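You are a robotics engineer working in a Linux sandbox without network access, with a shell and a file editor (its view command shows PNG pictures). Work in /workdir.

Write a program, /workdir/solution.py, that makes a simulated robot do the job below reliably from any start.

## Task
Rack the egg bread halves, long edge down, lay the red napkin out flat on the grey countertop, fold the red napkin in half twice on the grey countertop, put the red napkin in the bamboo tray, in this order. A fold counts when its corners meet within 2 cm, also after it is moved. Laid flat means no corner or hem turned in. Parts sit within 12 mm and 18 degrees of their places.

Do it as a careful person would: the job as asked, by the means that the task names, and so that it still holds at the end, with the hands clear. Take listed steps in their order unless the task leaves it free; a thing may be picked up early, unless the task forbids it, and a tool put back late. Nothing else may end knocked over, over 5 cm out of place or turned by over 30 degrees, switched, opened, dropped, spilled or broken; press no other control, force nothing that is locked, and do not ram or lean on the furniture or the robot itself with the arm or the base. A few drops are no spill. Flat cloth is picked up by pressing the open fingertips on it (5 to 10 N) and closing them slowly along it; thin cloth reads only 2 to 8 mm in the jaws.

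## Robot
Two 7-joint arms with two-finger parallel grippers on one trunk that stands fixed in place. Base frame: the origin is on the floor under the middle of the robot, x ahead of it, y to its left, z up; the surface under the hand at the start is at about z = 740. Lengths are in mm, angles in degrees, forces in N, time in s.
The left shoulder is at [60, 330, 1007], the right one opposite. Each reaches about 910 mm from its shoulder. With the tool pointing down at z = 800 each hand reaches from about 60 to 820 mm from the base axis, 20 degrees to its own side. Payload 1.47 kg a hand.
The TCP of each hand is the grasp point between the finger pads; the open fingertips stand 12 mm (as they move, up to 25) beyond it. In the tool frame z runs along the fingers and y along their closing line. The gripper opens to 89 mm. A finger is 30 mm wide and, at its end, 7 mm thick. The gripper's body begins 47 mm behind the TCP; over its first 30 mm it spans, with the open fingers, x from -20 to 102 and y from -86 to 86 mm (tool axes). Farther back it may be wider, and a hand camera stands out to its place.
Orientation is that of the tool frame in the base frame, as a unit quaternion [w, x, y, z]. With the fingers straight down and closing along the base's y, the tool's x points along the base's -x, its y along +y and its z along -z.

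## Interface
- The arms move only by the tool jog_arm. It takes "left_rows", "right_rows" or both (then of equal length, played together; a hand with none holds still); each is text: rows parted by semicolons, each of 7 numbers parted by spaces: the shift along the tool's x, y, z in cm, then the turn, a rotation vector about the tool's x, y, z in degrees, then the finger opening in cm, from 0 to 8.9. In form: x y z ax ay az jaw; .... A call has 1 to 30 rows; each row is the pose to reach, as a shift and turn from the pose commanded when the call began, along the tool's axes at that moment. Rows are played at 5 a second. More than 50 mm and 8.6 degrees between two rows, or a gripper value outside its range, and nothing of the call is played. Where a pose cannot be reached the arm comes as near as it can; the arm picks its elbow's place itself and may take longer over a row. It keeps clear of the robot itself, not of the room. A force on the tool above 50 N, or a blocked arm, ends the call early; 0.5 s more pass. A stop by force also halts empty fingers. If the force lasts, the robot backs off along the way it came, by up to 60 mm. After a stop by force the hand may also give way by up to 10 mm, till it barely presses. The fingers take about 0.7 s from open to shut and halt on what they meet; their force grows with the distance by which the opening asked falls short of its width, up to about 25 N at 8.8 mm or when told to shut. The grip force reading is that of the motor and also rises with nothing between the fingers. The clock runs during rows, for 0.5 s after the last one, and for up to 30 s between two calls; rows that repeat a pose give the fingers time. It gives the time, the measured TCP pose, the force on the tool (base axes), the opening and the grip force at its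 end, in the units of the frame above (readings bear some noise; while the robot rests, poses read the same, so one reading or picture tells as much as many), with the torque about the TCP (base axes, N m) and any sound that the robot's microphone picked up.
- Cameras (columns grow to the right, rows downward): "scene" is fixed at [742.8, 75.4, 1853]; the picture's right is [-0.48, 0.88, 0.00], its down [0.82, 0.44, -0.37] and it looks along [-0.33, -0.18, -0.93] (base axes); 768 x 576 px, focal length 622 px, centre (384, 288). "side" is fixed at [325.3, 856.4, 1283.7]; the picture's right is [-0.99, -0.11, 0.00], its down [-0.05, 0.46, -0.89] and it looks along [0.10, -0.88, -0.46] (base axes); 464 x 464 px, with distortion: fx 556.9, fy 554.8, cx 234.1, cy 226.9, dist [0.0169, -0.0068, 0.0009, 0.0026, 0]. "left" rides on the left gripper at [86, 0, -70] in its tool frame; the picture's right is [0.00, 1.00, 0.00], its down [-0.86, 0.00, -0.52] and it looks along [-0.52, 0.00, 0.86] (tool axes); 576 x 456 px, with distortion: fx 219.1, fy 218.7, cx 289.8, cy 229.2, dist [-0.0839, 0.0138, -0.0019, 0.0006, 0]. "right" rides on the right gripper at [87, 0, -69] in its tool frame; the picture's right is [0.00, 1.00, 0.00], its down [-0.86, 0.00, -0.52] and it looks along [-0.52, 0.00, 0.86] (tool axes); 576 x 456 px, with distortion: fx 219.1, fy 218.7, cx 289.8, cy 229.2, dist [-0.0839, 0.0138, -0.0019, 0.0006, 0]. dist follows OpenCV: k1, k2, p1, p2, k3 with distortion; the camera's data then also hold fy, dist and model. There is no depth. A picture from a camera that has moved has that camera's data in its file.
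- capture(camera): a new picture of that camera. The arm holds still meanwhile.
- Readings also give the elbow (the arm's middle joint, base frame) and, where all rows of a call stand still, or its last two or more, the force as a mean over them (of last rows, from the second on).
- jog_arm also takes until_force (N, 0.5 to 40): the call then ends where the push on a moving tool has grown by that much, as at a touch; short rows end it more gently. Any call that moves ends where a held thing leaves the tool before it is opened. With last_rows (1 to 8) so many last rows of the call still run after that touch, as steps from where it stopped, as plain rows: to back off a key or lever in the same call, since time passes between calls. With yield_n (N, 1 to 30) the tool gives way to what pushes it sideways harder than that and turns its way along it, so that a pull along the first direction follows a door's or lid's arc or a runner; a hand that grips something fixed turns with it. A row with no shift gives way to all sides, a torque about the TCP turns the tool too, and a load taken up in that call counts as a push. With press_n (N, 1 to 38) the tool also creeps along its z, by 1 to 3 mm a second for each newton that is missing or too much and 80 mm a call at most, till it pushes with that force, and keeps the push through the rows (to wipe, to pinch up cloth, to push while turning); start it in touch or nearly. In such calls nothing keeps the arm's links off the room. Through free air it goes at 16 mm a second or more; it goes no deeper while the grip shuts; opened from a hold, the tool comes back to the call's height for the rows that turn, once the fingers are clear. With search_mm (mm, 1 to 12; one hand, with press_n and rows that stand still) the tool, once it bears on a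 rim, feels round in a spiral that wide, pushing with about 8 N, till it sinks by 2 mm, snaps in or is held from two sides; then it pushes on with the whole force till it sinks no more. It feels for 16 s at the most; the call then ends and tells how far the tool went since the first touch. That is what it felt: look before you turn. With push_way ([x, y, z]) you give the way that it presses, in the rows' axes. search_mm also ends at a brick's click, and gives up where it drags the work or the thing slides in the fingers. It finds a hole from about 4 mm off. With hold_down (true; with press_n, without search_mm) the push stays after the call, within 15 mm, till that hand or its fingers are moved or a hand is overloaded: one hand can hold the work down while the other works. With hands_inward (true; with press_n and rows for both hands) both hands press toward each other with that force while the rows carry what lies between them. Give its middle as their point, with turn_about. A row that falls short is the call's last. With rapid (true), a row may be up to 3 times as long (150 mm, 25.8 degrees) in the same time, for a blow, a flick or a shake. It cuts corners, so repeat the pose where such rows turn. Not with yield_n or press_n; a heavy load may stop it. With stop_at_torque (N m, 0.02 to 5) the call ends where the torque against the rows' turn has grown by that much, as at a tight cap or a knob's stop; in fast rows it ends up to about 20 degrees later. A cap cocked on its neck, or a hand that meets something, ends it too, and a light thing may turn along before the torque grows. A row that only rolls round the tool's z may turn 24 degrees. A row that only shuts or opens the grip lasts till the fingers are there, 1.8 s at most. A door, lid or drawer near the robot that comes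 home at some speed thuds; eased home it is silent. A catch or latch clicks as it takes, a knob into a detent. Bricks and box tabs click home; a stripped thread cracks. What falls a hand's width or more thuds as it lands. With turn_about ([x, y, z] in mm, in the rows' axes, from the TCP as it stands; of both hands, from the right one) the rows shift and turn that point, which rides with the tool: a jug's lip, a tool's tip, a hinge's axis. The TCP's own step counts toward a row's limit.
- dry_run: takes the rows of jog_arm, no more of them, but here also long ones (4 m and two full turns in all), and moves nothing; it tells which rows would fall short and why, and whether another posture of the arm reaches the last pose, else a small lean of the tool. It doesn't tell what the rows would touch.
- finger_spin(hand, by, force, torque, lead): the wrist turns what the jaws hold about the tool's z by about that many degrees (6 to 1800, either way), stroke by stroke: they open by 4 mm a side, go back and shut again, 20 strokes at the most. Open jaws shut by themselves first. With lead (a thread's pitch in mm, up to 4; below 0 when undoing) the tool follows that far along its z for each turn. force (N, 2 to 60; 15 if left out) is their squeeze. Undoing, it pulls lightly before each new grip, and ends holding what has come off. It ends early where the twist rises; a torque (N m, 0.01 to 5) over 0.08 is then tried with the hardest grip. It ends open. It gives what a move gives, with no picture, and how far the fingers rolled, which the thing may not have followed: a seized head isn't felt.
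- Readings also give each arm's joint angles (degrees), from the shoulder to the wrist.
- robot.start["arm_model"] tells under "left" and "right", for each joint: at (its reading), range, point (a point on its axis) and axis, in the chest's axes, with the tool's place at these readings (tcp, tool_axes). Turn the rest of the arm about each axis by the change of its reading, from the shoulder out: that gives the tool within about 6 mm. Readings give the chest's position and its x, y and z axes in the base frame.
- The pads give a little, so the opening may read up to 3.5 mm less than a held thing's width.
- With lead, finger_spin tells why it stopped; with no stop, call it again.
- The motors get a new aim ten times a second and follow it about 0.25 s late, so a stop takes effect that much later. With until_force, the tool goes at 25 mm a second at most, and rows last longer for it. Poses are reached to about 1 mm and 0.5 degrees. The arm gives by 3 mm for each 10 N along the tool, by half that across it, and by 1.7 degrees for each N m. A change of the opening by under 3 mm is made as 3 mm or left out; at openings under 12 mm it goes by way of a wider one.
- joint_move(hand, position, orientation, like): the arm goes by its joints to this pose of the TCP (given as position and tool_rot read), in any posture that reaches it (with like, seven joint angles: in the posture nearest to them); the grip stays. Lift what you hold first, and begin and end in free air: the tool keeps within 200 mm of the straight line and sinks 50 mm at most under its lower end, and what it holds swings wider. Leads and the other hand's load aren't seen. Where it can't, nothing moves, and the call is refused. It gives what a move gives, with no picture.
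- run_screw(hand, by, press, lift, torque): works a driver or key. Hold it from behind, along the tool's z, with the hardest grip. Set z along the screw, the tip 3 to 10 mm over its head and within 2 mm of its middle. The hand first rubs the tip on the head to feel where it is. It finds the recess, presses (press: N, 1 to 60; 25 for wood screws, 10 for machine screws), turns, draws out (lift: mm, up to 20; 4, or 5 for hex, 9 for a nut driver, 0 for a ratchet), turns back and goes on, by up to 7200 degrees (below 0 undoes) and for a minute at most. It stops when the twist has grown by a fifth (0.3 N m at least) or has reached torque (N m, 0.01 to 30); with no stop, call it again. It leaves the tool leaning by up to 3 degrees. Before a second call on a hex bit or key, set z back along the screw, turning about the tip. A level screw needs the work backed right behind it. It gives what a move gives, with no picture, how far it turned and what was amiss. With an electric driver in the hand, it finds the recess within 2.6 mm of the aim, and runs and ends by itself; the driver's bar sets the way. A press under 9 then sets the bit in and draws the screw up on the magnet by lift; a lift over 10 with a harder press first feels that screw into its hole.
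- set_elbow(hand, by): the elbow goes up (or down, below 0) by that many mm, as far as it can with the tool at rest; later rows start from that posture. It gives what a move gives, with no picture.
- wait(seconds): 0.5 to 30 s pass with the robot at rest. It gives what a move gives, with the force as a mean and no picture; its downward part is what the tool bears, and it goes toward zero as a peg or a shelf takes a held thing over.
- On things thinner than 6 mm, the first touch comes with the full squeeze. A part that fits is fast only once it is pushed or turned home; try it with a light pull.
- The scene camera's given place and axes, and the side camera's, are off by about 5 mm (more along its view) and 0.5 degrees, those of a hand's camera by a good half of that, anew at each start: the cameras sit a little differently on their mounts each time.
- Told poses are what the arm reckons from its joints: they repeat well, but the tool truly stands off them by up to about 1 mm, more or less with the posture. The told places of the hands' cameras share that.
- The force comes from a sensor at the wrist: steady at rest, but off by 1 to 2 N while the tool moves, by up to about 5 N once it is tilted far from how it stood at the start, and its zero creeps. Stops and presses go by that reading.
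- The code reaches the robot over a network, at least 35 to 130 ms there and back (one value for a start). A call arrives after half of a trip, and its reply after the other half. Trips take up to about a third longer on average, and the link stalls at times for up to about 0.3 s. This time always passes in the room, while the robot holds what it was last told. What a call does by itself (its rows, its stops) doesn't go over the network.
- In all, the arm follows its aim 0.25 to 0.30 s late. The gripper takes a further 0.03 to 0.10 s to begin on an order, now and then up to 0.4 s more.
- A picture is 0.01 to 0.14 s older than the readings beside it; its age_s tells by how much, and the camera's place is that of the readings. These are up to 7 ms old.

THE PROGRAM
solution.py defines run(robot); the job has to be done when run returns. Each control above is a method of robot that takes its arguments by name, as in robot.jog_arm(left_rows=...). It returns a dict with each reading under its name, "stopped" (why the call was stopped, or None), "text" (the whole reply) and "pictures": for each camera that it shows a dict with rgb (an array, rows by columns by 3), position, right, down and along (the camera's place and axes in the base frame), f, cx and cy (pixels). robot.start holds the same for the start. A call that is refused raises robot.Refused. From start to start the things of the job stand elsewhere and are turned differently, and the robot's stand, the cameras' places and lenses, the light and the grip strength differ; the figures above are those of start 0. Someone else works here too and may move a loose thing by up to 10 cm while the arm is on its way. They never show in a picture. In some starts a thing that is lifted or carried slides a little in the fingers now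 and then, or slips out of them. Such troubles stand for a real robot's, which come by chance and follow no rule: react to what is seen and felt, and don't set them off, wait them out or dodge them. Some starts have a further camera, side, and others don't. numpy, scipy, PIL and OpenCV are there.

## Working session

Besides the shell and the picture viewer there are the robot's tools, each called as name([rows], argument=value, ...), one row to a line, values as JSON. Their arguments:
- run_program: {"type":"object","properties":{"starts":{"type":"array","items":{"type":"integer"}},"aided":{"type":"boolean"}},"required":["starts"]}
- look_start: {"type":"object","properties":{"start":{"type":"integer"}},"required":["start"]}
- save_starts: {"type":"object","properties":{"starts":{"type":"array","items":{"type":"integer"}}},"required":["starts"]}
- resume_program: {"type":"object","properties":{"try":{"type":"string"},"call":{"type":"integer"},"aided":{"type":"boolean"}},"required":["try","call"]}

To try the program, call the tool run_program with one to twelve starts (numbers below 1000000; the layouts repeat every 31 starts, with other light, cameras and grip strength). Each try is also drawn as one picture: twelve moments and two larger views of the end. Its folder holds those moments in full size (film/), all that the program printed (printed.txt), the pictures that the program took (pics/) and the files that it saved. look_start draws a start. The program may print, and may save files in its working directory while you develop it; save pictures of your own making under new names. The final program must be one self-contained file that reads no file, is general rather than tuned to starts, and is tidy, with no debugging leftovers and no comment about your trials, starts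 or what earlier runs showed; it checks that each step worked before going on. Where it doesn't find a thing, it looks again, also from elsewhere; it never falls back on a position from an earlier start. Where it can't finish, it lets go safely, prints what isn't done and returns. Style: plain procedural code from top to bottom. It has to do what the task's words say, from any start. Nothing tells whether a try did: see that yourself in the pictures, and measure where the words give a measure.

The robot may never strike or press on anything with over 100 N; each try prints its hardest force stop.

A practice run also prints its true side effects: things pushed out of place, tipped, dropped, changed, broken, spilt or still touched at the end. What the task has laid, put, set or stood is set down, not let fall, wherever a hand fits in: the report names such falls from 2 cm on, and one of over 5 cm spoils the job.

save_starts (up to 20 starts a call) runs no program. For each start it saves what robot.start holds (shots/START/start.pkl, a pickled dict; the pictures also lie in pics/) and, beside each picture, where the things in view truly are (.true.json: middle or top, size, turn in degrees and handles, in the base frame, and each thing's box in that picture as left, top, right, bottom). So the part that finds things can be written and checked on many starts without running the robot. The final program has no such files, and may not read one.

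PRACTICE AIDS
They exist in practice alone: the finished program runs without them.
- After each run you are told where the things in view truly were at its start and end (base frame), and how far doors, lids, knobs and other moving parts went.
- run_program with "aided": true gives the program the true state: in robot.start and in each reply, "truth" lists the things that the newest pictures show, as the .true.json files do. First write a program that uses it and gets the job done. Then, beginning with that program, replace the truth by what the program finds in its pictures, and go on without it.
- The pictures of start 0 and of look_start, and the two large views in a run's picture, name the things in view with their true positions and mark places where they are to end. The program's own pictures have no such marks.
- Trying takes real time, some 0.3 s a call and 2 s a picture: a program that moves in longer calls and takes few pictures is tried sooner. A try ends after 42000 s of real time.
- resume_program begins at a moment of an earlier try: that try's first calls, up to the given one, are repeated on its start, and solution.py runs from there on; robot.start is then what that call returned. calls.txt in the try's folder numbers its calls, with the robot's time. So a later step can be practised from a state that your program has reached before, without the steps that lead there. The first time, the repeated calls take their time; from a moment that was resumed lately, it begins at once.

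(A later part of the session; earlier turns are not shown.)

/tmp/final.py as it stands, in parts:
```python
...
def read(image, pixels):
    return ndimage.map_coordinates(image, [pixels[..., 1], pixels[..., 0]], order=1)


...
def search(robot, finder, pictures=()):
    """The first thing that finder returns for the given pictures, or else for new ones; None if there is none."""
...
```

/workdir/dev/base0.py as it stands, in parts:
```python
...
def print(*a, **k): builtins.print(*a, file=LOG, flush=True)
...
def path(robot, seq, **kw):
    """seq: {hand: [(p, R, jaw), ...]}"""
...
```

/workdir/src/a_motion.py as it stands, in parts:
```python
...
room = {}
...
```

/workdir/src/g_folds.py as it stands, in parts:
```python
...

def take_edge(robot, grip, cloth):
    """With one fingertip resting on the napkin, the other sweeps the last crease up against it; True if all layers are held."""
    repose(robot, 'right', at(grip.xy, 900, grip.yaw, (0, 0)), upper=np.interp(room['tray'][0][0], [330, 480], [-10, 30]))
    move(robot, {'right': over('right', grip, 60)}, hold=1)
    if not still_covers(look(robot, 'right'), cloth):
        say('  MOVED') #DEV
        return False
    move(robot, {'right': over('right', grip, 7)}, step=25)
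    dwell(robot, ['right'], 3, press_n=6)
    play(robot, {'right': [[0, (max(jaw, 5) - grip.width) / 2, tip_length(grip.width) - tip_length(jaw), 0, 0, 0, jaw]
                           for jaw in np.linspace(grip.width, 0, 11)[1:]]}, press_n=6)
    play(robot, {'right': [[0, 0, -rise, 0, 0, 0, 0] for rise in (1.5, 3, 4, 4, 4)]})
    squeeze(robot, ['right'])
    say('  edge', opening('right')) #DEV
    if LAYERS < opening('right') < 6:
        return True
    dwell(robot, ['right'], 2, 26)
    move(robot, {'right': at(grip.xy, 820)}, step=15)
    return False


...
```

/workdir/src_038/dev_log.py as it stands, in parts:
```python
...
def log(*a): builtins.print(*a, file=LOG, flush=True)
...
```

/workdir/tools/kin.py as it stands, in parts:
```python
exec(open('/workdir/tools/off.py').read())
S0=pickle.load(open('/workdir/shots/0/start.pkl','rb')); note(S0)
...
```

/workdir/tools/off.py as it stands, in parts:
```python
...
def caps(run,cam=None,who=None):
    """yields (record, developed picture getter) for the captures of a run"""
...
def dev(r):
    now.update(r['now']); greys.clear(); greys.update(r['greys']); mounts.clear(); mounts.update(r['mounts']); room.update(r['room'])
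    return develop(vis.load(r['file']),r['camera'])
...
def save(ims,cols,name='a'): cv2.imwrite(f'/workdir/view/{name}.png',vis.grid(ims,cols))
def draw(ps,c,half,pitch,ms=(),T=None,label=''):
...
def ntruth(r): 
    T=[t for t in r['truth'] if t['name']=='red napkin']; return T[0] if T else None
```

```bash
cd /workdir; for s in 177 179 181 170 180; do echo == $s; grep "take_edge" runs/039_start$s/log.txt | cut -c1-170 | head -16 | grep -v "joi"; done; cat > /tmp/c7.py <<'E'
exec(open('/workdir/tools/off.py').read())
ims=[]
for s,k in ((177,0),(177,3),(179,0),(181,0),(170,0),(180,0)):
    r=caps(f'039_start{s}',who='take_edge')[k]; p=dev(r)
    im=np.ascontiguousarray(p['rgb'][60:330,90:400,::-1]); im=cv2.resize(im,None,fx=1.7,fy=1.7,interpolation=cv2.INTER_CUBIC); cv2.putText(im,str(s),(5,20),0,.7,(255,255,0),2); ims.append(im)
save(ims,3)
E
python3 /tmp/c7.py
```

```text
== 177
269 2893s t=510.9 take_edge jog  |r [481,-80,824] y-4 l-0,-0 F[-0.7,0.1,-0.2] j30.3/0.0 q7=45
270 2895s t=None take_edge cap camera=right nap [[575,72,748],[570,71,741],[571,83,741],[563,85,750]] 0.27
271 2901s t=512.4 take_edge jog  |r [481,-81,772] y-4 l0,-0 F[-0.6,0.6,-0.1] j30.3/0.2 q7=48
272 2913s t=513.6 take_edge jog press_n=6 |r [482,-80,767] y-4 l-0,-0 F[-1.5,-0.1,5.0] j30.3/0.3 q7=49 T[0.08,-0.01,-0.02]
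273 2948s t=516.9 take_edge jog press_n=6 |r [484,-68,767] y-4 l-0,0 F[-0.8,-0.4,5.9] j0.0/22.8 q7=51 T[-0.01,0.0,-0.01]
274 2963s t=518.5 take_edge jog  |r [482,-69,768] y-4 l-0,0 F[-0.4,0.0,0.4] j0.0/21.9 q7=50
275 2976s t=520.0 take_edge jog  |r [482,-69,768] y-4 l-0,0 F[-0.6,-0.6,1.3] j26.1/0.0 q7=50
276 2984s t=521.5 take_edge jog  |r [482,-82,819] y-4 l-0,0 F[-0.5,0.1,0.1] j26.1/0.0 q7=45
289 3055s t=546.2 take_edge jog  |r [480,-78,824] y-5 l-0,-0 F[-0.6,0.1,-0.1] j37.5/0.1 q7=46
290 3056s t=None take_edge cap camera=right nap [[578,80,748],[573,79,741],[574,91,741],[565,93,751]] 0.27
291 3060s t=547.6 take_edge jog  |r [480,-75,771] y-5 l0,0 F[-0.8,0.2,-0.3] j37.5/0.0 q7=50
292 3071s t=548.9 take_edge jog press_n=6 |r [481,-75,767] y-5 l-0,-0 F[-1.6,0.4,5.1] j37.5/0.7 q7=51 T[0.06,-0.02,-0.02]
293 3100s t=551.7 take_edge jog press_n=6 |r [483,-59,767] y-5 l-0,0 F[-1.3,-0.8,6.2] j0.0/22.7 q7=52 T[0.01,0.02,0.01]
294 3115s t=553.4 take_edge jog  |r [482,-60,768] y-5 l0,0 F[-0.7,0.4,0.3] j0.0/22.7 q7=52
== 179
228 2144s t=375.2 take_edge jog  |r [459,-86,825] y0 l-0,-0 F[0.1,0.4,0.5] j29.6/0.2 q7=32
229 2146s t=None take_edge cap camera=right nap [[539,91,741],[539,91,742],[543,73,743],[544,67,741]] 0.26
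230 2153s t=376.6 take_edge jog  |r [460,-85,772] y0 l-0,-0 F[0.2,0.3,0.3] j29.6/0.1 q7=33
231 2163s t=377.8 take_edge jog press_n=6 |r [460,-84,768] y0 l-0,-0 F[-1.3,0.0,5.7] j29.6/0.6 q7=33 T[0.03,-0.02,-0.02]
232 2210s t=381.1 take_edge jog press_n=6 |r [461,-72,767] y-0 l-0,-0 F[0.0,-0.5,6.2] j0.0/22.5 q7=34 T[-0.0,-0.03,0.01]
233 2229s t=382.7 take_edge jog  |r [460,-73,768] y-0 l-0,-0 F[0.3,-0.1,1.0] j0.0/22.5 q7=34
234 2246s t=384.1 take_edge jog  |r [460,-73,768] y-0 l-0,-0 F[0.3,-0.6,2.0] j26.0/0.0 q7=34
235 2255s t=385.4 take_edge jog  |r [458,-86,819] y-0 l-0,-0 F[0.0,0.4,0.2] j26.0/0.0 q7=32
248 2320s t=409.6 take_edge jog  |r [463,-80,824] y2 l-0,-0 F[0.2,0.3,0.5] j38.0/0.1 q7=31
249 2321s t=None take_edge cap camera=right nap [[537,103,741],[537,104,742],[541,85,743],[543,80,741]] 0.27
250 2327s t=411.0 take_edge jog  |r [464,-80,772] y2 l0,0 F[0.3,0.1,0.2] j38.0/0.0 q7=32
251 2341s t=412.1 take_edge jog press_n=6 |r [465,-79,767] y2 l0,-0 F[-0.8,-0.5,4.4] j38.0/0.2 q7=32 T[0.07,-0.03,-0.01]
252 2430s t=419.5 take_edge jog press_n=6 |r [465,-63,767] y1 l0,0 F[-0.1,-1.5,5.8] j0.0/10.9 q7=34 T[0.02,0.0,-0.0]
253 2446s t=421.1 take_edge jog  |r [463,-63,768] y2 l0,0 F[0.3,-0.4,0.6] j0.0/11.2 q7=34
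== 181
235 2740s t=443.6 take_edge jog  |r [520,-82,824] y-2 l0,-0 F[-0.3,0.2,0.2] j30.4/0.0 q7=28
236 2742s t=None take_edge cap camera=right nap [[612,80,741],[613,71,746],[604,65,741],[602,85,741]] 0.27
237 2751s t=445.2 take_edge jog  |r [521,-82,772] y-2 l0,-0 F[-0.7,-0.3,0.1] j30.4/0.1 q7=28
238 2765s t=446.4 take_edge jog press_n=6 |r [522,-81,767] y-2 l-0,-0 F[-1.1,-0.4,4.5] j30.4/0.2 q7=28 T[0.08,0.07,-0.02]
239 2855s t=453.7 take_edge jog press_n=6 |r [522,-69,768] y-2 l-0,0 F[-1.7,-1.2,5.7] j1.6/28.1 q7=30 T[0.02,0.1,-0.01]
240 2871s t=455.3 take_edge jog  |r [521,-69,769] y-2 l-0,0 F[-0.7,-0.4,0.3] j1.6/27.6 q7=30
241 2886s t=456.6 take_edge jog  |r [521,-69,769] y-2 l-0,0 F[-0.5,-0.3,0.2] j25.6/0.1 q7=30
242 2898s t=458.8 take_edge jog  |r [520,-81,820] y-2 l-0,0 F[-0.6,-0.3,0.2] j25.6/0.0 q7=29
255 2970s t=482.6 take_edge jog  |r [527,-85,824] y4 l0,0 F[-0.8,-0.2,0.3] j38.4/0.1 q7=22
256 2971s t=None take_edge cap camera=right nap [[602,88,741],[604,78,747],[598,72,741],[595,92,741]] 0.27
257 2977s t=484.1 take_edge jog  |r [527,-84,772] y4 l-0,-0 F[-1.0,-0.3,-0.3] j38.4/0.1 q7=21
258 2986s t=485.3 take_edge jog press_n=6 |r [527,-84,766] y4 l-0,-0 F[-1.9,-0.8,4.3] j38.4/0.3 q7=20 T[0.11,0.09,-0.04]
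259 3015s t=488.0 take_edge jog press_n=6 |r [528,-69,768] y4 l-0,-0 F[-1.1,-2.1,7.0] j6.4/15.0 q7=22 T[-0.0,0.19,0.02]
260 3035s t=489.6 take_edge jog  |r [526,-68,768] y4 l0,0 F[-0.7,-0.5,0.7] j2.0/2.7 q7=22
== 170
271 3167s t=504.5 take_edge jog  |r [476,-75,825] y-4 l0,0 F[0.2,-0.5,0.4] j29.6/0.1 q7=44
272 3168s t=None take_edge cap camera=right nap [[569,80,746],[569,67,741],[565,77,741],[564,80,741]] 0.26
273 3173s t=505.8 take_edge jog  |r [477,-76,772] y-4 l-0,0 F[0.2,-0.2,0.5] j29.6/0.0 q7=48
274 3182s t=507.0 take_edge jog press_n=6 |r [478,-76,766] y-4 l-0,-0 F[-0.6,-0.6,2.7] j29.6/0.0 q7=48 T[0.1,-0.03,-0.01]
275 3211s t=509.8 take_edge jog press_n=6 |r [479,-64,766] y-4 l-0,-0 F[-0.2,-2.0,5.8] j4.1/28.2 q7=49 T[0.08,-0.02,0.0]
276 3226s t=511.4 take_edge jog  |r [478,-64,767] y-4 l0,-0 F[0.2,-0.6,1.0] j3.5/28.1 q7=49
== 180
220 2334s t=403.7 take_edge jog  |r [475,-74,824] y-3 l-0,-0 F[-0.2,0.2,0.3] j29.9/0.1 q7=44
221 2335s t=None take_edge cap camera=right nap [[566,80,741],[561,90,741],[571,89,743],[569,85,744]] 0.26
222 2342s t=405.0 take_edge jog  |r [476,-73,772] y-3 l0,0 F[-0.2,0.1,0.1] j29.9/0.2 q7=49
223 2356s t=406.2 take_edge jog press_n=6 |r [476,-73,767] y-3 l-0,0 F[-0.6,-0.3,4.7] j29.9/0.1 q7=50 T[0.06,0.06,-0.01]
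224 2450s t=413.6 take_edge jog press_n=6 |r [478,-60,770] y-3 l0,0 F[0.6,-1.1,6.4] j6.5/9.3 q7=51 T[0.06,0.04,0.02]
225 2469s t=415.1 take_edge jog  |r [478,-59,774] y-3 l-0,-0 F[0.5,1.0,5.6] j2.9/28.1 q7=51
```

View /workdir/view/a.png

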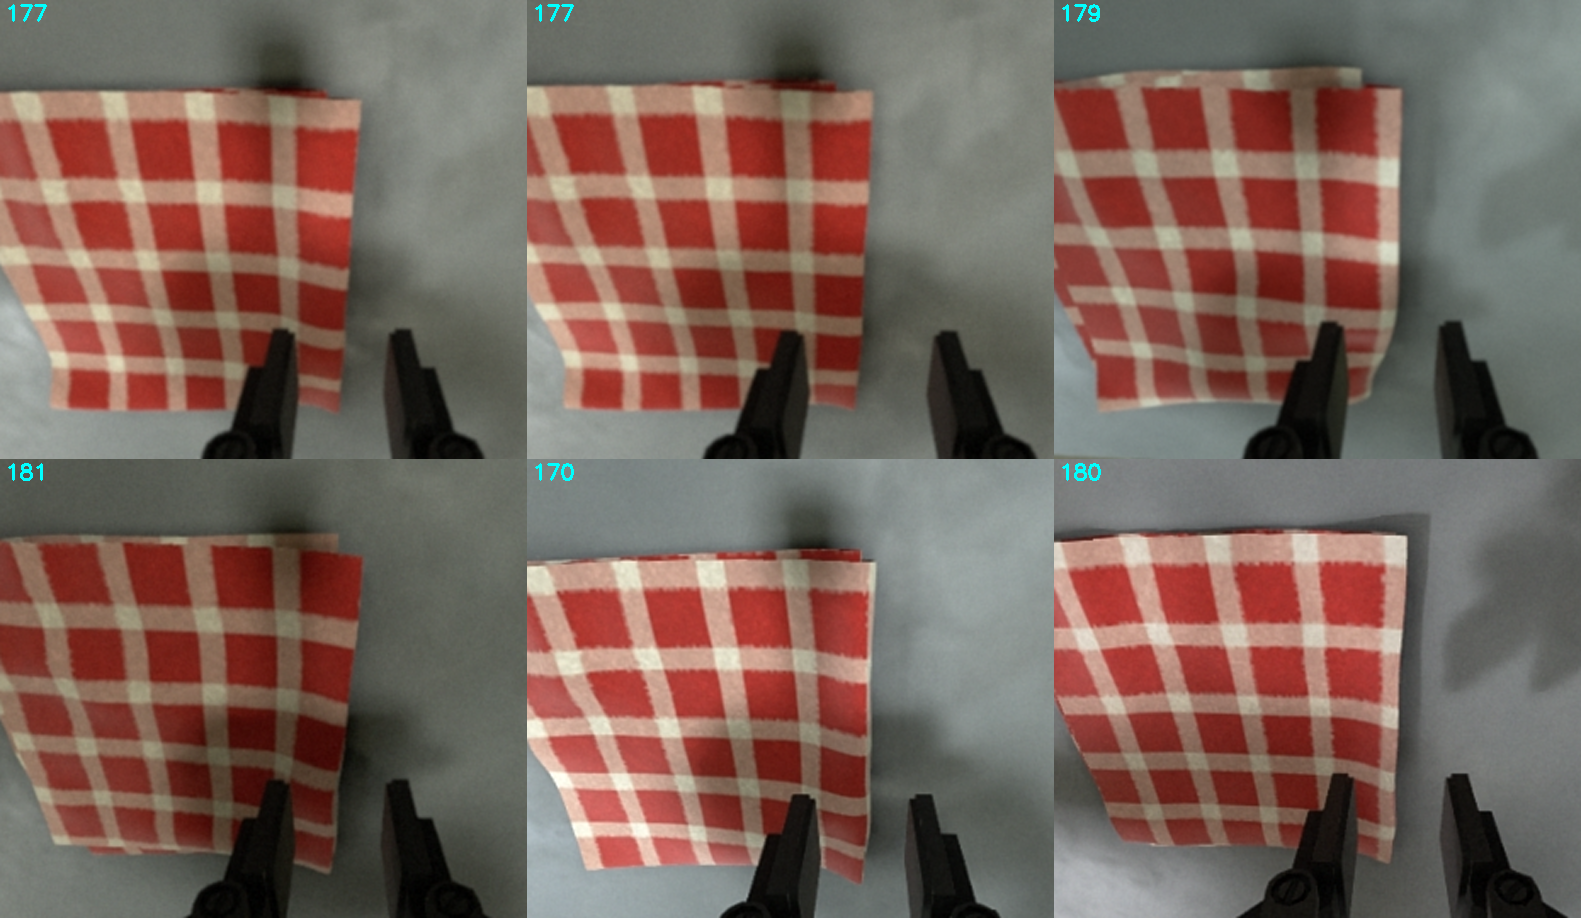

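```bash
cd /workdir; cat > /tmp/c8.py <<'E'
exec(open('/workdir/tools/off.py').read())
ims=[]
for s in (171,172):
    R=caps(f'039_start{s}')
    idx=[i for i,r in enumerate(R) if r['who']=='view_napkin' and r['camera']=='right' and ntruth(r) and 0.45<ntruth(r)['lies_open']<0.53][-2:]
    for i in idx:
        ps={r['camera']:dev(r) for r in R[i-1:i+1]}; T=np.array(ntruth(R[i])['own_corners'],float); c=room['napkin']
        ims.append(draw([ps['left'],ps['right']],c,200,0.6,[],T,str(s))[120:540])
save(ims,2)
E
python3 /tmp/c8.py; grep -n "aim\|gather\|close_along" runs/039_start172/log.txt | tail -32 | cut -c1-170 | grep "aim left\|press_n"; grep "aim_at cap\|view_napkin cap" runs/039_start171/log.txt | tail -5 | cut -c1-150
```

```text
303:  aim left (0.69, [3.0, -1.0])
306:281 3007s t=487.3 gather jog press_n=7 |l [388,86,764] y172 l-0,0 F[-0.3,1.0,8.1] j50.2/1.1 q7=-150 T[0.02,0.1,-0.03]
307:282 3041s t=490.1 close_along jog press_n=7 |l [389,86,766] y171 l-1,0 F[0.8,1.2,7.0] j2.3/27.7 q7=-151 T[0.04,0.13,-0.02]
314:  aim left (0.73, [2.0, -3.0])
317:291 3124s t=500.7 gather jog press_n=7 |l [394,82,764] y173 l-0,0 F[0.0,1.4,7.2] j50.5/0.6 q7=-148 T[0.02,0.18,-0.02]
318:292 3152s t=503.5 close_along jog press_n=7 |l [395,82,766] y173 l-0,0 F[0.4,1.8,8.6] j2.3/27.5 q7=-150 T[0.04,0.07,-0.01]
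325:  aim left (0.74, [-0.0, -3.0])
328:301 3224s t=514.0 gather jog press_n=7 |l [386,80,764] y175 l-0,0 F[-0.5,1.1,8.3] j50.5/1.4 q7=-146 T[-0.1,0.12,-0.04]
329:302 3244s t=516.9 close_along jog press_n=7 |l [387,80,766] y174 l-0,1 F[1.5,1.1,5.9] j2.3/27.7 q7=-148 T[0.1,0.05,-0.02]
336:  aim left (0.76, [-2.0, -1.0])
339:311 3312s t=527.4 gather jog press_n=7 |l [387,78,764] y175 l-0,0 F[0.0,1.0,8.8] j50.9/1.2 q7=-145 T[0.06,0.13,-0.02]
340:312 3339s t=530.2 close_along jog press_n=7 |l [388,78,766] y174 l-0,0 F[1.4,1.2,7.5] j6.8/3.1 q7=-147 T[0.05,0.09,-0.02]
253 2877s t=None aim_at cap camera=left nap [[558,244,742],[557,-93,742],[554,-93,741],[552,241,741]] 0.5
263 3015s t=None aim_at cap camera=left nap [[557,232,742],[535,-100,742],[534,-101,741],[555,233,742]] 0.5
274 3172s t=None aim_at cap camera=left nap [[554,228,742],[505,-97,742],[505,-99,741],[552,231,742]] 0.47
279 3195s t=None view_napkin cap camera=left nap [[554,228,742],[505,-97,742],[505,-99,741],[552,231,742]] 0.47
280 3197s t=None view_napkin cap camera=right nap [[554,228,742],[505,-97,742],[505,-99,741],[552,231,742]] 0.47
```

View /workdir/view/a.png

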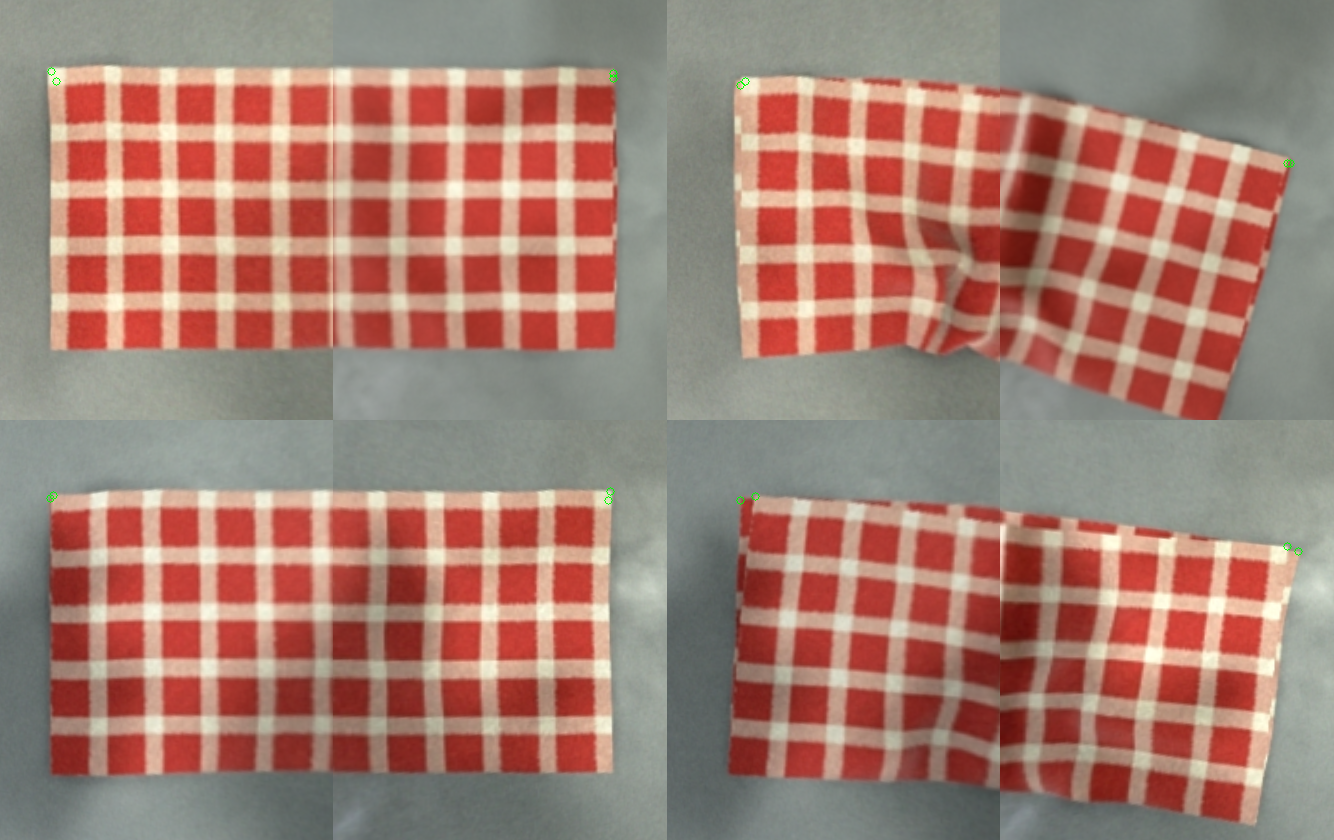

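```bash
cd /workdir; cat > /tmp/m1.py <<'E'
import re,glob,os
for d in sorted(glob.glob('/workdir/runs/03[789]_start*')):
    L=open(d+'/log.txt').read().split('\n'); stage='flat'; hem=[];M=[];out=[]
    for i,l in enumerate(L):
        if l.startswith('## flat'): stage='f1'
        if l.startswith('## half'): stage='M'
        if l.startswith('## quarter'): out.append('Q'+l.split(')) ')[-1].split()[1] if ')) ' in l else 'Q?'); stage='flat'
        if l.startswith('##   M ') and ' E ' in l: out.append('E'+l.split(' E ')[1])
        if ' close_along jog  ' in l or ' squeeze jog' in l:
            nxt=L[i+1]
            if ' squeeze jog' in nxt: continue
            m=re.search(r'\|l .*? j([\d.]+)/([\d.]+)',l)
            if not m: continue
            if stage=='M': 
                p=[x for x in L[i-2:i] if 'close_along jog press_n' in x]
                out.append(m[1]+'/'+m[2][:2])
            else: hem.append(m[1])
    import collections
    print(os.path.basename(d)[:3],os.path.basename(d)[9:],dict(sorted(collections.Counter(hem).items())),' '.join(out[:14]))
E
python3 /tmp/m1.py | tr -d "'"
```

```text
037 100 {2.1: 4} 2.7/28 E3.1 Q17
037 101 {2.0: 2} 3.2/22 E3.2 Q16 Q41
037 102 {2.1: 3} 2.1/23 1.6/24 3.9/4. E3.1 Q12
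037 106 {1.5: 1, 1.9: 8, 2.2: 2} 1.9/27 3.0/28 E3.0 Q14 3.0/27 E3.0 Q26
037 108 {1.6: 1, 1.9: 8, 3.6: 1} 4.3/4. E3.1 Q14 Q29 4.8/5.
037 109 {1.7: 1, 2.1: 5} 3.1/20 E2.7 Q24 Q23 Q22 2.7/20 E2.7 Q13
037 112 {2.1: 5} 2.1/27 3.6/27 2.1/27 2.1/28 2.1/27 2.1/27 2.1/27 3.1/19 2.1/28 2.3/27 2.3/27 2.1/27
037 116 {2.1: 2, 3.1: 1} 2.7/24 E2.7 Q13 Q25 Q16
037 117 {1.9: 2} 3.0/26 E3.0 Q13
037 119 {2.0: 7} 2.4/28 4.4/3. E2.0 E2.0 E2.0 2.0/28 2.4/27 2.0/28 2.9/24 E3.3 Q16
037 123 {1.6: 1, 2.0: 4} 2.0/27 3.2/3. E2.8 Q? 2.0/28 2.4/27 4.8/5. E2.0 E2.0 E2.0 4.0/7. 4.0/6.
037 99 {1.7: 1, 2.0: 6} 2.0/27 4.8/2. E2.8 Q8 2.8/26 E2.8 Q21
038 130 {2.0: 2} 2.0/27 2.7/28 E3.1 Q17
038 131 {0.0: 1, 1.6: 1, 1.9: 2} 1.9/25 2.5/25 E2.8 Q21 Q21
038 134 {2.0: 2} 2.0/28 2.0/28 3.2/2. E3.2 Q20
038 137 {2.0: 2, 4.3: 1} 2.0/27 4.0/6. E2.6 Q14
038 139 {} 4.7/4. E3.6 Q17
038 140 {2.1: 3} 2.1/27 2.3/28 2.3/28 3.6/9. E2.9 Q56
038 143 {2.0: 4} 2.0/28 2.8/27 E2.8
038 147 {1.6: 1, 2.0: 2} 3.2/23 E3.2 Q19
038 149 {} 2.0/27 4.1/6. E2.7 Q23 Q35
038 150 {1.9: 4, 2.4: 1} 2.9/28 E2.9
038 151 {2.0: 2} 2.0/27 2.8/27 E2.8 Q23
038 154 {2.0: 3} 4.4/3. E3.2 Q14
039 161 {2.0: 2} 4.4/3. E2.4 E2.7 Q? Q? Q? Q?
039 169 {2.0: 2, 2.9: 1} 3.2/28 E2.9 Q18
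039 170 {2.0: 4, 2.3: 1} 2.9/27 E2.9 Q14
039 171 {1.5: 1, 2.1: 4} 2.1/20 2.1/21
039 172 {1.9: 3, 2.3: 1} 1.9/27 2.3/28 2.3/27 2.3/27 2.3/27 2.3/28 2.3/27 2.3/28 2.3/27 2.3/26
039 173 {2.1: 6} 2.3/27 3.9/4. E2.3 E2.8
039 176 {1.9: 4} 2.9/27 E2.9 Q15
039 177 {2.1: 3, 2.7: 1} 2.7/27 E2.7 Q18 Q19 Q18 Q18
039 178 {2.0: 2, 4.1: 1} 2.8/26 E3.2 Q16
039 179 {2.0: 1} 8.1/15 2.3/27 2.9/27 E3.2 Q25 Q25 Q24 Q24
039 180 {2.2: 1} 4.0/5. E2.9 Q11
039 181 {2.0: 2} 2.8/27 E3.2 Q20 Q20 Q19 Q19
```

```bash
cd /workdir && ls src tools dev | head -100 && wc -l src/* && cat tools/final.sh && cat src/h_job.py
```

```text
dev:
b1.py
b2.py
base0.py
d1.py
d2.py
d3.py
d4.py
d5.py
e1.py
e10.py
e11.py
e12.py
e13.py
e14.py
e15.py
e16.py
e2.py
e3.py
e4.py
e5.py
e6.py
e7.py
e8.py
e9.py
f1.py
f_base.py
g1.py
g2.py
lib1.py
lib2.py
t1.py

src:
0_head.txt
a_motion.py
b_vision.py
c_bread.py
dev_log.py
e_eyes.py
f_cloth.py
g_folds.py
h_job.py

tools:
b.sh
chk.py
colstat.py
crop.py
ears.py
final.sh
kin.py
m.sh
mont.py
off.py
p.sh
recs.py
views.py
vis.py
z.py
    5 src/0_head.txt
  249 src/a_motion.py
  309 src/b_vision.py
  321 src/c_bread.py
   84 src/dev_log.py
   97 src/e_eyes.py
  287 src/f_cloth.py
  329 src/g_folds.py
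   60 src/h_job.py
 1741 total
#!/bin/bash
cd /workdir; cat src/0_head.txt src/[a-c]_*.py src/[e-y]_*.py | grep -v '#DEV$' > ${1:-solution.py}; python3 -m py_compile ${1:-solution.py} && wc -l ${1:-solution.py}


# ---------------------------------------------------------------- the job

NAPKIN_STEPS = ['lay the napkin out flat', 'fold it twice', 'put it in the tray']


def move_to_tray(robot, place, anyway):
    """Tows the twice folded napkin into the tray if its corners meet, or anyway; returns how many of its steps are then done."""
    for width in (30, 38, 34, 42):
        grip, cloth, off = quarter_of(robot, place)
        if off > NEAT and not anyway:
            return 1
        stand_aside(robot, 'left')
        view_tray(robot)
        if not take_edge(robot, grip._replace(width=width), cloth):
            continue
        if not tow_to_tray(robot):
            say('  tow stopped', now['stopped']) #DEV
            let_go(robot)
            return 1
        lower_into_tray(robot)
        return steps_in_tray(robot, place)
    return 1 + (off <= NEAT)


def napkin_round(robot, last):
    """Goes once through the napkin's steps, for as long as they work; returns how many of them are done."""
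    fetch(robot)
    corners = flatten(robot)
    for _ in range(2 if fold_once(robot, corners) else 0):
        crease = crease_of(robot, corners)
        if not crease:
            break
        if fold_again(robot, crease):
            return move_to_tray(robot, corners[2].place, last)
    return 1


def run(robot):
    note(robot.start)
    jaws.update({hand: min(opening(hand), 88) for hand in HANDS})
    breads, done = len(SLOTS), 0
    try:
        survey(robot)
        breads = rack_breads(robot)
        say('bread', breads, now['time']) #DEV
        room['work'] = np.array([np.clip(room['front'] + 190, 520, 565), max(75, room['rack'][0][1] + 385)])
        for rounds_left in reversed(range(ROUNDS)):
            done = napkin_round(robot, rounds_left == 0)
            if done == 3:
                break
    except (Trouble, robot.Refused) as trouble:
        print('Stopped:', trouble)
        put_back(robot)
        let_go(robot)
    for hand in HANDS:
        stand_aside(robot, hand)
    to_do = [f'rack {breads} of the bread halves'] * bool(breads) + NAPKIN_STEPS[done:]
    print('Not done: ' + '; '.join(to_do) if to_do else 'Done.')
```

```bash
cd /workdir && cat src/g_folds.py
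```

```text
# ---------------------------------------------------------------- folding
#
# For each fold the napkin is lifted along its middle line, so that its halves hang side by side, and laid down again.

LAYERS = 2.45  # the jaws read more than this on four layers of cloth
NEAT = 13.0  # the mismatch up to which the corners of the folded napkin meet
BULGE = 3.0  # how far the round creases draw the middle of its outline to their side
Edge = collections.namedtuple('Edge', 'xy tangent colour pale')


def hem_between(start, end):
    """The hem from one corner to the next: its middle, its heading, its colour and which way its pale end lies."""
    return Edge((start.xy + end.xy) / 2, heading(end.xy - start.xy), start.place[1], 1 if start.place[0] else -1)


def aim_at(robot, edges, depth, width, aside=0):
    """Hovers over the middle of each edge and finds it anew by the checks; returns the grips, or None if it has moved."""
    def grip_for(xy, tangent):
        return Grip(xy + depth * unit(tangent + 90) + aside * unit(tangent), tangent - 90, width)

    move(robot, {hand: over(hand, grip_for(edge.xy, edge.tangent), 62) for hand, edge in edges.items()}, hold=1)
    grips = {}
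    for hand, edge in edges.items():
        along, inward = unit(edge.tangent), unit(edge.tangent + 90)
        sought = edge.xy + edge.pale * (PERIOD - STRIPE) / 2 * along
        found = marks(look(robot, hand), sought, 15, [(HEMS[0][0], edge.colour)], edge.tangent + np.arange(-6, 7, 2), pitch=1.0, size=38)
        log('  aim', hand, found and (round(found[0].score, 2), (found[0].xy - sought).round().tolist())) #DEV
        if not found or abs((found[0].xy - sought) @ along) > 11:
            say('  NO AIM', hand, found and (round(found[0].score, 2), (found[0].xy - sought).round().tolist())) #DEV
            return None
        shift = found[0].xy - sought
        grips[hand] = grip_for(edge.xy + shift @ along * along + np.clip(shift @ inward, -5, 4) * inward, (found[0].yaw + edge.tangent) / 2)
    return grips


def fold_once(robot, corners):
    """Folds the flat napkin so that its crease lies on the near side."""
    hems = {'right': hem_between(*corners[:2]), 'left': hem_between(*corners[2:])}
    for _ in range(3):
        grips = aim_at(robot, hems, 15, 40)
        if not grips:
            break
        gather(robot, grips)
        hems = {hand: hem for hand, hem in hems.items() if not has_cloth(hand, 1.3)}
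        if not hems:
            break
        say('  missed', *hems) #DEV
    if hems:
        return let_go(robot)
    gap = length((position('left') - position('right'))[:2])
    crease = room['work'] - (125, 0)

    def both(back, z, lean):
        return {hand: reaching(hand, crease + (back, SIDES[hand] * gap / 2), z, 90 * SIDES[hand], (-lean, 0)) for hand in HANDS}

    if not (move(robot, {hand: at(z=900) for hand in HANDS}, step=25) and together(robot, [both(260, 945, 0)], step=25, turn=5, hold=1)
            and together(robot, [both(215, 905, 0), both(150, 885, 5), both(25, 776, 25), both(0, 772, 25)], step=22)):
        say('  fold 1 stopped', now['stopped']) #DEV
        return let_go(robot)
    move(robot, {hand: at(z=774, jaw=18) for hand in HANDS}, hold=2)
    together(robot, [both(-30, 820, 25), both(-20, 870, 10)], step=20)
    room['napkin'] = crease + (78, 0)
    return True


def crease_of(robot, corners):
    """Looks at the halved napkin; returns its crease if its corners meet, else None."""
    pictures, cloth = view_napkin(robot)
    middle, long, short, yaw = box_of(cloth)
    far = unit(wrap(yaw - 90, 180))
    tops = [marks(pictures[hand], middle + far * short / 2 + SIDES[hand] * long / 2 * unit(heading(far) + 90), 22, [corner.place],
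                  heading(far) + 180 + (SIDES[hand] - 1) * 45 + np.arange(-9, 10, 3), least=0.5)
            for hand, corner in (('right', corners[1]), ('left', corners[2]))]
    say('half', round(long), round(short), [round(t[0].score, 2) for t in tops if t], true_half()) #DEV
    if not all(tops) or not SIDE - 2 < long < SIDE + 16 or not SIDE / 2 - 8 < short < SIDE / 2 + 12:
        return None
    hem = hem_between(tops[0][0], tops[1][0])
    return Edge(hem.xy - far * ((hem.xy - middle) @ far + short / 2), heading(far) - 90, SIDE - hem.colour, -hem.pale)


def pinch_crease(robot, crease):
    """The left hand pinches up both layers at the middle of the crease; it spreads out again a pinch of one layer."""
    along, aside = unit(crease.tangent), -5.5
    for depth in (17, 11, 20, 14, 17):
        grips = aim_at(robot, {'left': crease}, depth, 50, aside)
        if not grips:
            return False
        crease = crease._replace(xy=crease.xy + ((grips['left'].xy - crease.xy) @ along - aside) * along)
        gather(robot, grips)
        room['M'] = room.get('M', []) + [opening('left')] #DEV
        if LAYERS < opening('left') < 5:
            return True
        dwell(robot, ['left'], 2, press_n=4)
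        play(robot, {'left': [[0, 0, tip_length(0) - tip_length(jaw), 0, 0, k % 2, jaw]
                              for k, jaw in enumerate(np.linspace(0, 50, 10)[1:])]}, press_n=4)
        move(robot, {'left': at(z=800)}, step=15)
    say('  M failed', room.pop('M')) #DEV
    return False


def take_ridge(robot, peak, far):
    """The right hand straddles the ridge near its peak, strokes it upright from there outward and closes on it."""
    for lowest in (12, 9, 6):
        move(robot, {'right': at(peak + 72 * far, TABLE + 90, heading(far), 12 * far, 50)})
        move(robot, {'right': at(z=TABLE + 28 + tip_length(50))}, step=25, hold=1)
        move(robot, {'right': [at(z=TABLE + 28 + tip_length(13), jaw=13), at(), at(), at(peak + 112 * far, lean=4 * far), at(jaw=9), at(),
                               *(at(z=TABLE + height + tip_length(9)) for height in np.linspace(28, lowest, 5)[1:])]}, step=10, hold=1)
        dwell(robot, ['right'], 2, 0)
        squeeze(robot, ['right'])
        say('  M', room.pop('M', ''), 'E', opening('right')) #DEV
        if LAYERS < opening('right') < 6:
            return has_cloth('left')
        too_low = opening('right') < LAYERS
        move(robot, {'right': [at(jaw=40), at(), at(z=TABLE + 90)]}, step=25)
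        if too_low:
            move(robot, {'left': at(z=position('left')[2] + 12)}, step=6)
    return False


def fold_again(robot, crease):
    """Folds the halved napkin: the left hand raises the middle of the crease, and the right takes the ridge that forms."""
    far = unit(crease.tangent + 90)
    repose(robot, 'right', reaching('right', crease.xy + 195 * far, 900, heading(far), 8 * far))
    repose(robot, 'left', at(crease.xy + 10 * far, 880, heading(-far), (0, 0)))
    if not pinch_crease(robot, crease):
        return False
    peak = position('left')[:2] - 35 * far
    move(robot, {'left': at(peak, 800, lean=-15 * far), 'right': at(crease.xy + 150 * far, 850)}, step=10, hold=1)
    if not (has_cloth('left') and take_ridge(robot, peak, far)):
        say('  no ridge', opening('left'), opening('right')) #DEV
        return let_go(robot)
    span = position('left') - position('right')
    slope = math.degrees(math.asin(span[2] / length(span)))
    rest, gap = length(span) * unit(0.4 * slope)[::-1]
    leans = {'left': -15 - 0.6 * slope, 'right': 4 - 0.6 * slope}

    def both(centre, z, lean, along=unit(0)):
        return {hand: at(centre - SIDES[hand] * gap / 2 * along, z + (hand == 'left') * rest * min((z - 770) / 90, 1),
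                         heading(-SIDES[hand] * along), leans[hand] * along + (0, -lean)) for hand in HANDS}

    end = room['work'] + (-60, -140)
    legs = [both(end + (0, back), z, lean) for back, z, lean in
            ((260, 932, 0), (215, 890, 0), (130, 868, 10), (45, 795, 42), (0, 780, 42), (-45, 825, 42), (-30, 890, 0))]
    together(robot, [both((position('left') + position('right'))[:2] / 2, 860, 0, far)], step=20)
    together(robot, legs[:1], step=22, turn=5, hold=1)
    if not together(robot, legs[1:5], step=22):
        say('  lay stopped', now['stopped']) #DEV
        return let_go(robot)
    dwell(robot, HANDS, 2, 26)
    together(robot, legs[5:], step=18)
    move(robot, {'left': at(position('left')[:2] + (-20, 170), 940, -140, (0, 0)), 'right': at(position('right')[:2] + (20, 0), 920, lean=(0, 0))})
    room['napkin'] = end + (0, 78)
    return True


def mismatch(picture, cloth, yaw, place):
    """How far the top layer's corner, found by its checks, falls short of the folded napkin's outline; yaw leads to that corner."""
    axes = level(yaw)[:2, :2]
    local = cloth @ axes
    tip = axes @ [local[local[:, 1 - k] > local[:, 1 - k].max() - 60, k].max() for k in (0, 1)]
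    top = marks(picture, tip - axes @ (9, 9), 15, [place], yaw + 180 + np.arange(-9, 10, 3), pitch=1.0, size=70, least=0.7, margin=-4)
    _, long, short, _ = box_of(cloth)
    room['fit'] = round(long), round(short), top and (((top[0].xy - tip) @ axes).round().tolist(), round(top[0].score, 2)) #DEV
    if not top or short < SIDE / 2 - 10:
        return math.inf
    return max(length(top[0].xy - tip), long - SIDE / 2 - 6)


def quarter_of(robot, place):
    """Looks at the twice folded napkin; returns the grip on its last crease, the points that it covers and its mismatch."""
    pictures, cloth = view_napkin(robot)
    middle, _, _, yaw = box_of(cloth)
    yaw = wrap(yaw, 90)
    local = (cloth - middle) @ level(yaw)[:2, :2]
    grip = Grip(middle + (local[np.abs(local[:, 0]) < 20, 1].min() + 1) * unit(yaw + 90), yaw, 30)
    off = mismatch(pictures['left'], cloth, yaw, place)
    say('quarter', round(min(off, 99)), room['fit'], round(yaw), true_quarter()) #DEV
    return grip, cloth, off


# ---------------------------------------------------------------- into the tray
#
# Hung from one hand, the folded napkin would curl and its layers part. So it is towed, with its tail always borne up.

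TRAIL = 110.0  # how far behind the fingers the point lies about which the towed napkin turns


def still_covers(picture, cloth):
    """Whether the napkin still lies on these points, and not beside them."""
    middle, long, short, yaw = box_of(cloth)
    offsets = plane((0, 0), long / 2 + 30, 0, 3)
    points = spot(middle, TABLE + 3) + offsets @ level(yaw).T
    depth = ((long / 2, short / 2) - np.abs(offsets[..., :2])).min(-1)
    sure = (sample(picture, 'seen', points) > 0.99) & (np.abs(depth) > 7)
    wrong = (closed(sample(picture, 'tone', points) > 0.4, 3) != (depth > 0))[sure].mean()
    log('  covers', wrong) #DEV
    return wrong < 0.04


def take_edge(robot, grip, cloth):
    """With one fingertip resting on the napkin, the other sweeps the last crease up against it; True if all layers are held."""
    repose(robot, 'right', at(grip.xy, 900, grip.yaw, (0, 0)), upper=np.interp(room['tray'][0][0], [330, 480], [-10, 30]))
    move(robot, {'right': over('right', grip, 60)}, hold=1)
    if not still_covers(look(robot, 'right'), cloth):
        say('  MOVED') #DEV
        return False
    move(robot, {'right': over('right', grip, 7)}, step=25)
    dwell(robot, ['right'], 3, press_n=6)
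    play(robot, {'right': [[0, (max(jaw, 5) - grip.width) / 2, tip_length(grip.width) - tip_length(jaw), 0, 0, 0, jaw]
                           for jaw in np.linspace(grip.width, 0, 11)[1:]]}, press_n=6)
    play(robot, {'right': [[0, 0, -rise, 0, 0, 0, 0] for rise in (1.5, 3, 4, 4, 4)]})
    squeeze(robot, ['right'])
    say('  edge', opening('right')) #DEV
    if LAYERS < opening('right') < 6:
        return True
    dwell(robot, ['right'], 2, 26)
    move(robot, {'right': at(grip.xy, 820)}, step=15)
    return False


def track_tray(picture, least=0):
    """Renews the tray's place from a near picture, if it has shifted by this much; False if it is not seen."""
    clear = {**picture, 'seen': picture['seen'] * ~grown(closed(picture['red'] > 0.5, 12), 8)}
    middle, yaw, quality = find_lying(clear, 'warm', TRAY, 20, room['tray'][0], 260)
    log('  tray', middle.round(), round(yaw), round(quality, 2)) #DEV
    if quality <= 0.55: say('  TRAY NOT SEEN', quality) #DEV
    if quality > 0.55 and length(middle - room['tray'][0]) >= least:
        if least: say('  TRAY SHIFT', middle - room['tray'][0]) #DEV
        room['tray'] = middle, wrap(yaw, 90)
    return quality > 0.55


def view_tray(robot):
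    """Looks into the tray from above with the empty right hand."""
    for _ in range(3):
        middle, yaw = room['tray']
        move(robot, {'right': at(z=max(position('right')[2], 880), jaw=88)})
        repose(robot, 'right', reaching('right', middle + (0, 20), 930, yaw + 90))
        picture = look(robot, 'right')
        if not track_tray(picture):
            room['tray'] = search(robot, tray_in) or room['tray']
        if length(room['tray'][0] - middle) < 25:
            break
    return picture


def in_tray(left):
    """The point this far to the left of the tray's middle."""
    middle, yaw = room['tray']
    return middle + left * unit(yaw + 90)


def tow_to_tray(robot):
    """Steers the held napkin over the countertop into line with the tray, and its front over the left rim."""
    start, behind = position('right')[:2], unit(here('right')[3] + 90)
    first, last = start + TRAIL * behind, in_tray(60 + TRAIL)
    run = abs(last[1] - first[1])
    track = CubicHermiteSpline([0, 1], [first, last], [-run * behind, -run * unit(room['tray'][1] + 90)])
    ways = {share: heading(track(share, 1)) for share in np.linspace(0, 1, 17)[1:]}
    path = [at(track(share) + TRAIL * unit(way), min(790 + 150 * share, 822), way + 90, (0, 0)) for share, way in ways.items()]
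    return move(robot, {'right': path}, step=18, turn=6, hold=1)


def lower_into_tray(robot):
    """Draws the napkin on till its tail is off the rim and lets go, with the wrist leant away from the wall."""
    track_tray(look(robot, 'right'), 14)
    room['hang'] = true_in_tray(), opening('right') #DEV
    yaw = room['tray'][1]

    def tips_at(left, height, lean, jaw=KEEP):
        axes = frame(yaw, lean * unit(yaw + 90))
        return pose(spot(in_tray(left), TABLE + height) - tip_length(0) * axes[:, 2], axes, jaw)

    path = [tips_at(0, 50, 4), tips_at(-45, 30, 11), tips_at(-72, 15, 13)]
    move(robot, {'right': path}, step=14)
    if length(position('right') - path[-1][:3]) > 5: say('  SHORT of end', position('right') - path[-1][:3], now['stopped']) #DEV
    dwell(robot, ['right'], 2, 18)
    move(robot, {'right': [tips_at(-75, 40, 13), tips_at(-70, 65, 13), tips_at(-20, 110, 13)]}, step=15)


def steps_in_tray(robot, place):
    """How many of the napkin's steps hold: 2 with its corners together, 3 if it also lies square in the middle of the tray."""
    picture = view_tray(robot)
    picture['position'] -= 8 * UP
    middle, yaw = room['tray']
    points = spot(middle, TABLE + 2) + plane((0, 0), TRAY[0] / 2 - 10, 0, 1.5) @ level(yaw).T
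    parts = blobs(opened((sample(picture, 'warm', points) < 0.5) & (sample(picture, 'seen', points) > 0.5), 3), 4000)
    if not parts:
        say('TRAY empty') #DEV
        return 1
    cloth = points[parts[0]][:, :2]
    centre, long, short, turn = box_of(cloth)
    centre, turn = centre + BULGE * (unit(yaw) + unit(yaw + 90)), wrap(turn - yaw, 90)
    off = mismatch(picture, cloth, yaw + turn, place)
    filled = len(cloth) * 1.5 ** 2 / (long * short)
    say('TRAY', (centre - middle).round(), round(turn), round(filled, 2), round(min(off, 99)), room['fit'], 'true', true_tray()) #DEV
    if filled < 0.9 or off > NEAT:
        return 1
    return 2 + (length(centre - middle) < 11 and abs(turn) < 15)


def fetch(robot):
    """Finds the napkin, and if it lies in or on the tray, brings it back to the working place."""
    found = search(robot, napkin_in)
    if not found:
        raise Trouble('the napkin was not found')
    room['napkin'] = found[0]
    for _ in range(3):
        if np.abs(room['napkin'] - room['tray'][0]).max() > 210:
            return
        stand_aside(robot, 'left')
        picture = view_tray(robot)
        middle, yaw = room['tray']
        offsets = plane((0, 0), 260, 0, 2)
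        points = spot(middle, TABLE + 10) + offsets @ level(yaw).T
        depth = ndimage.distance_transform_edt(closed(sample(picture, 'red', points) * sample(picture, 'seen', points) > 0.5, 4))
        depth[np.abs(np.abs(offsets).max(-1) - TRAY[0] / 2) < 45] = 0
        if depth.max() < 4:
            return
        grip = Grip(points.reshape(-1, 3)[depth.argmax(), :2], yaw + 90, 44)
        move(robot, {'right': over('right', grip, 90)})
        if pinch(robot, {'right': grip}, 14):
            end = room['work'] + (-30, 60)
            move(robot, {'right': [at(z=1100), reaching('right', end - (0, 200), 1100, 45)]}, step=30, turn=5)
            move(robot, {'right': [reaching('right', end - (0, 180), 930), reaching('right', end, 790), reaching('right', end, 770)]}, step=25)
            room['napkin'] = room['work'] - (30, 20)
        let_go(robot)
```

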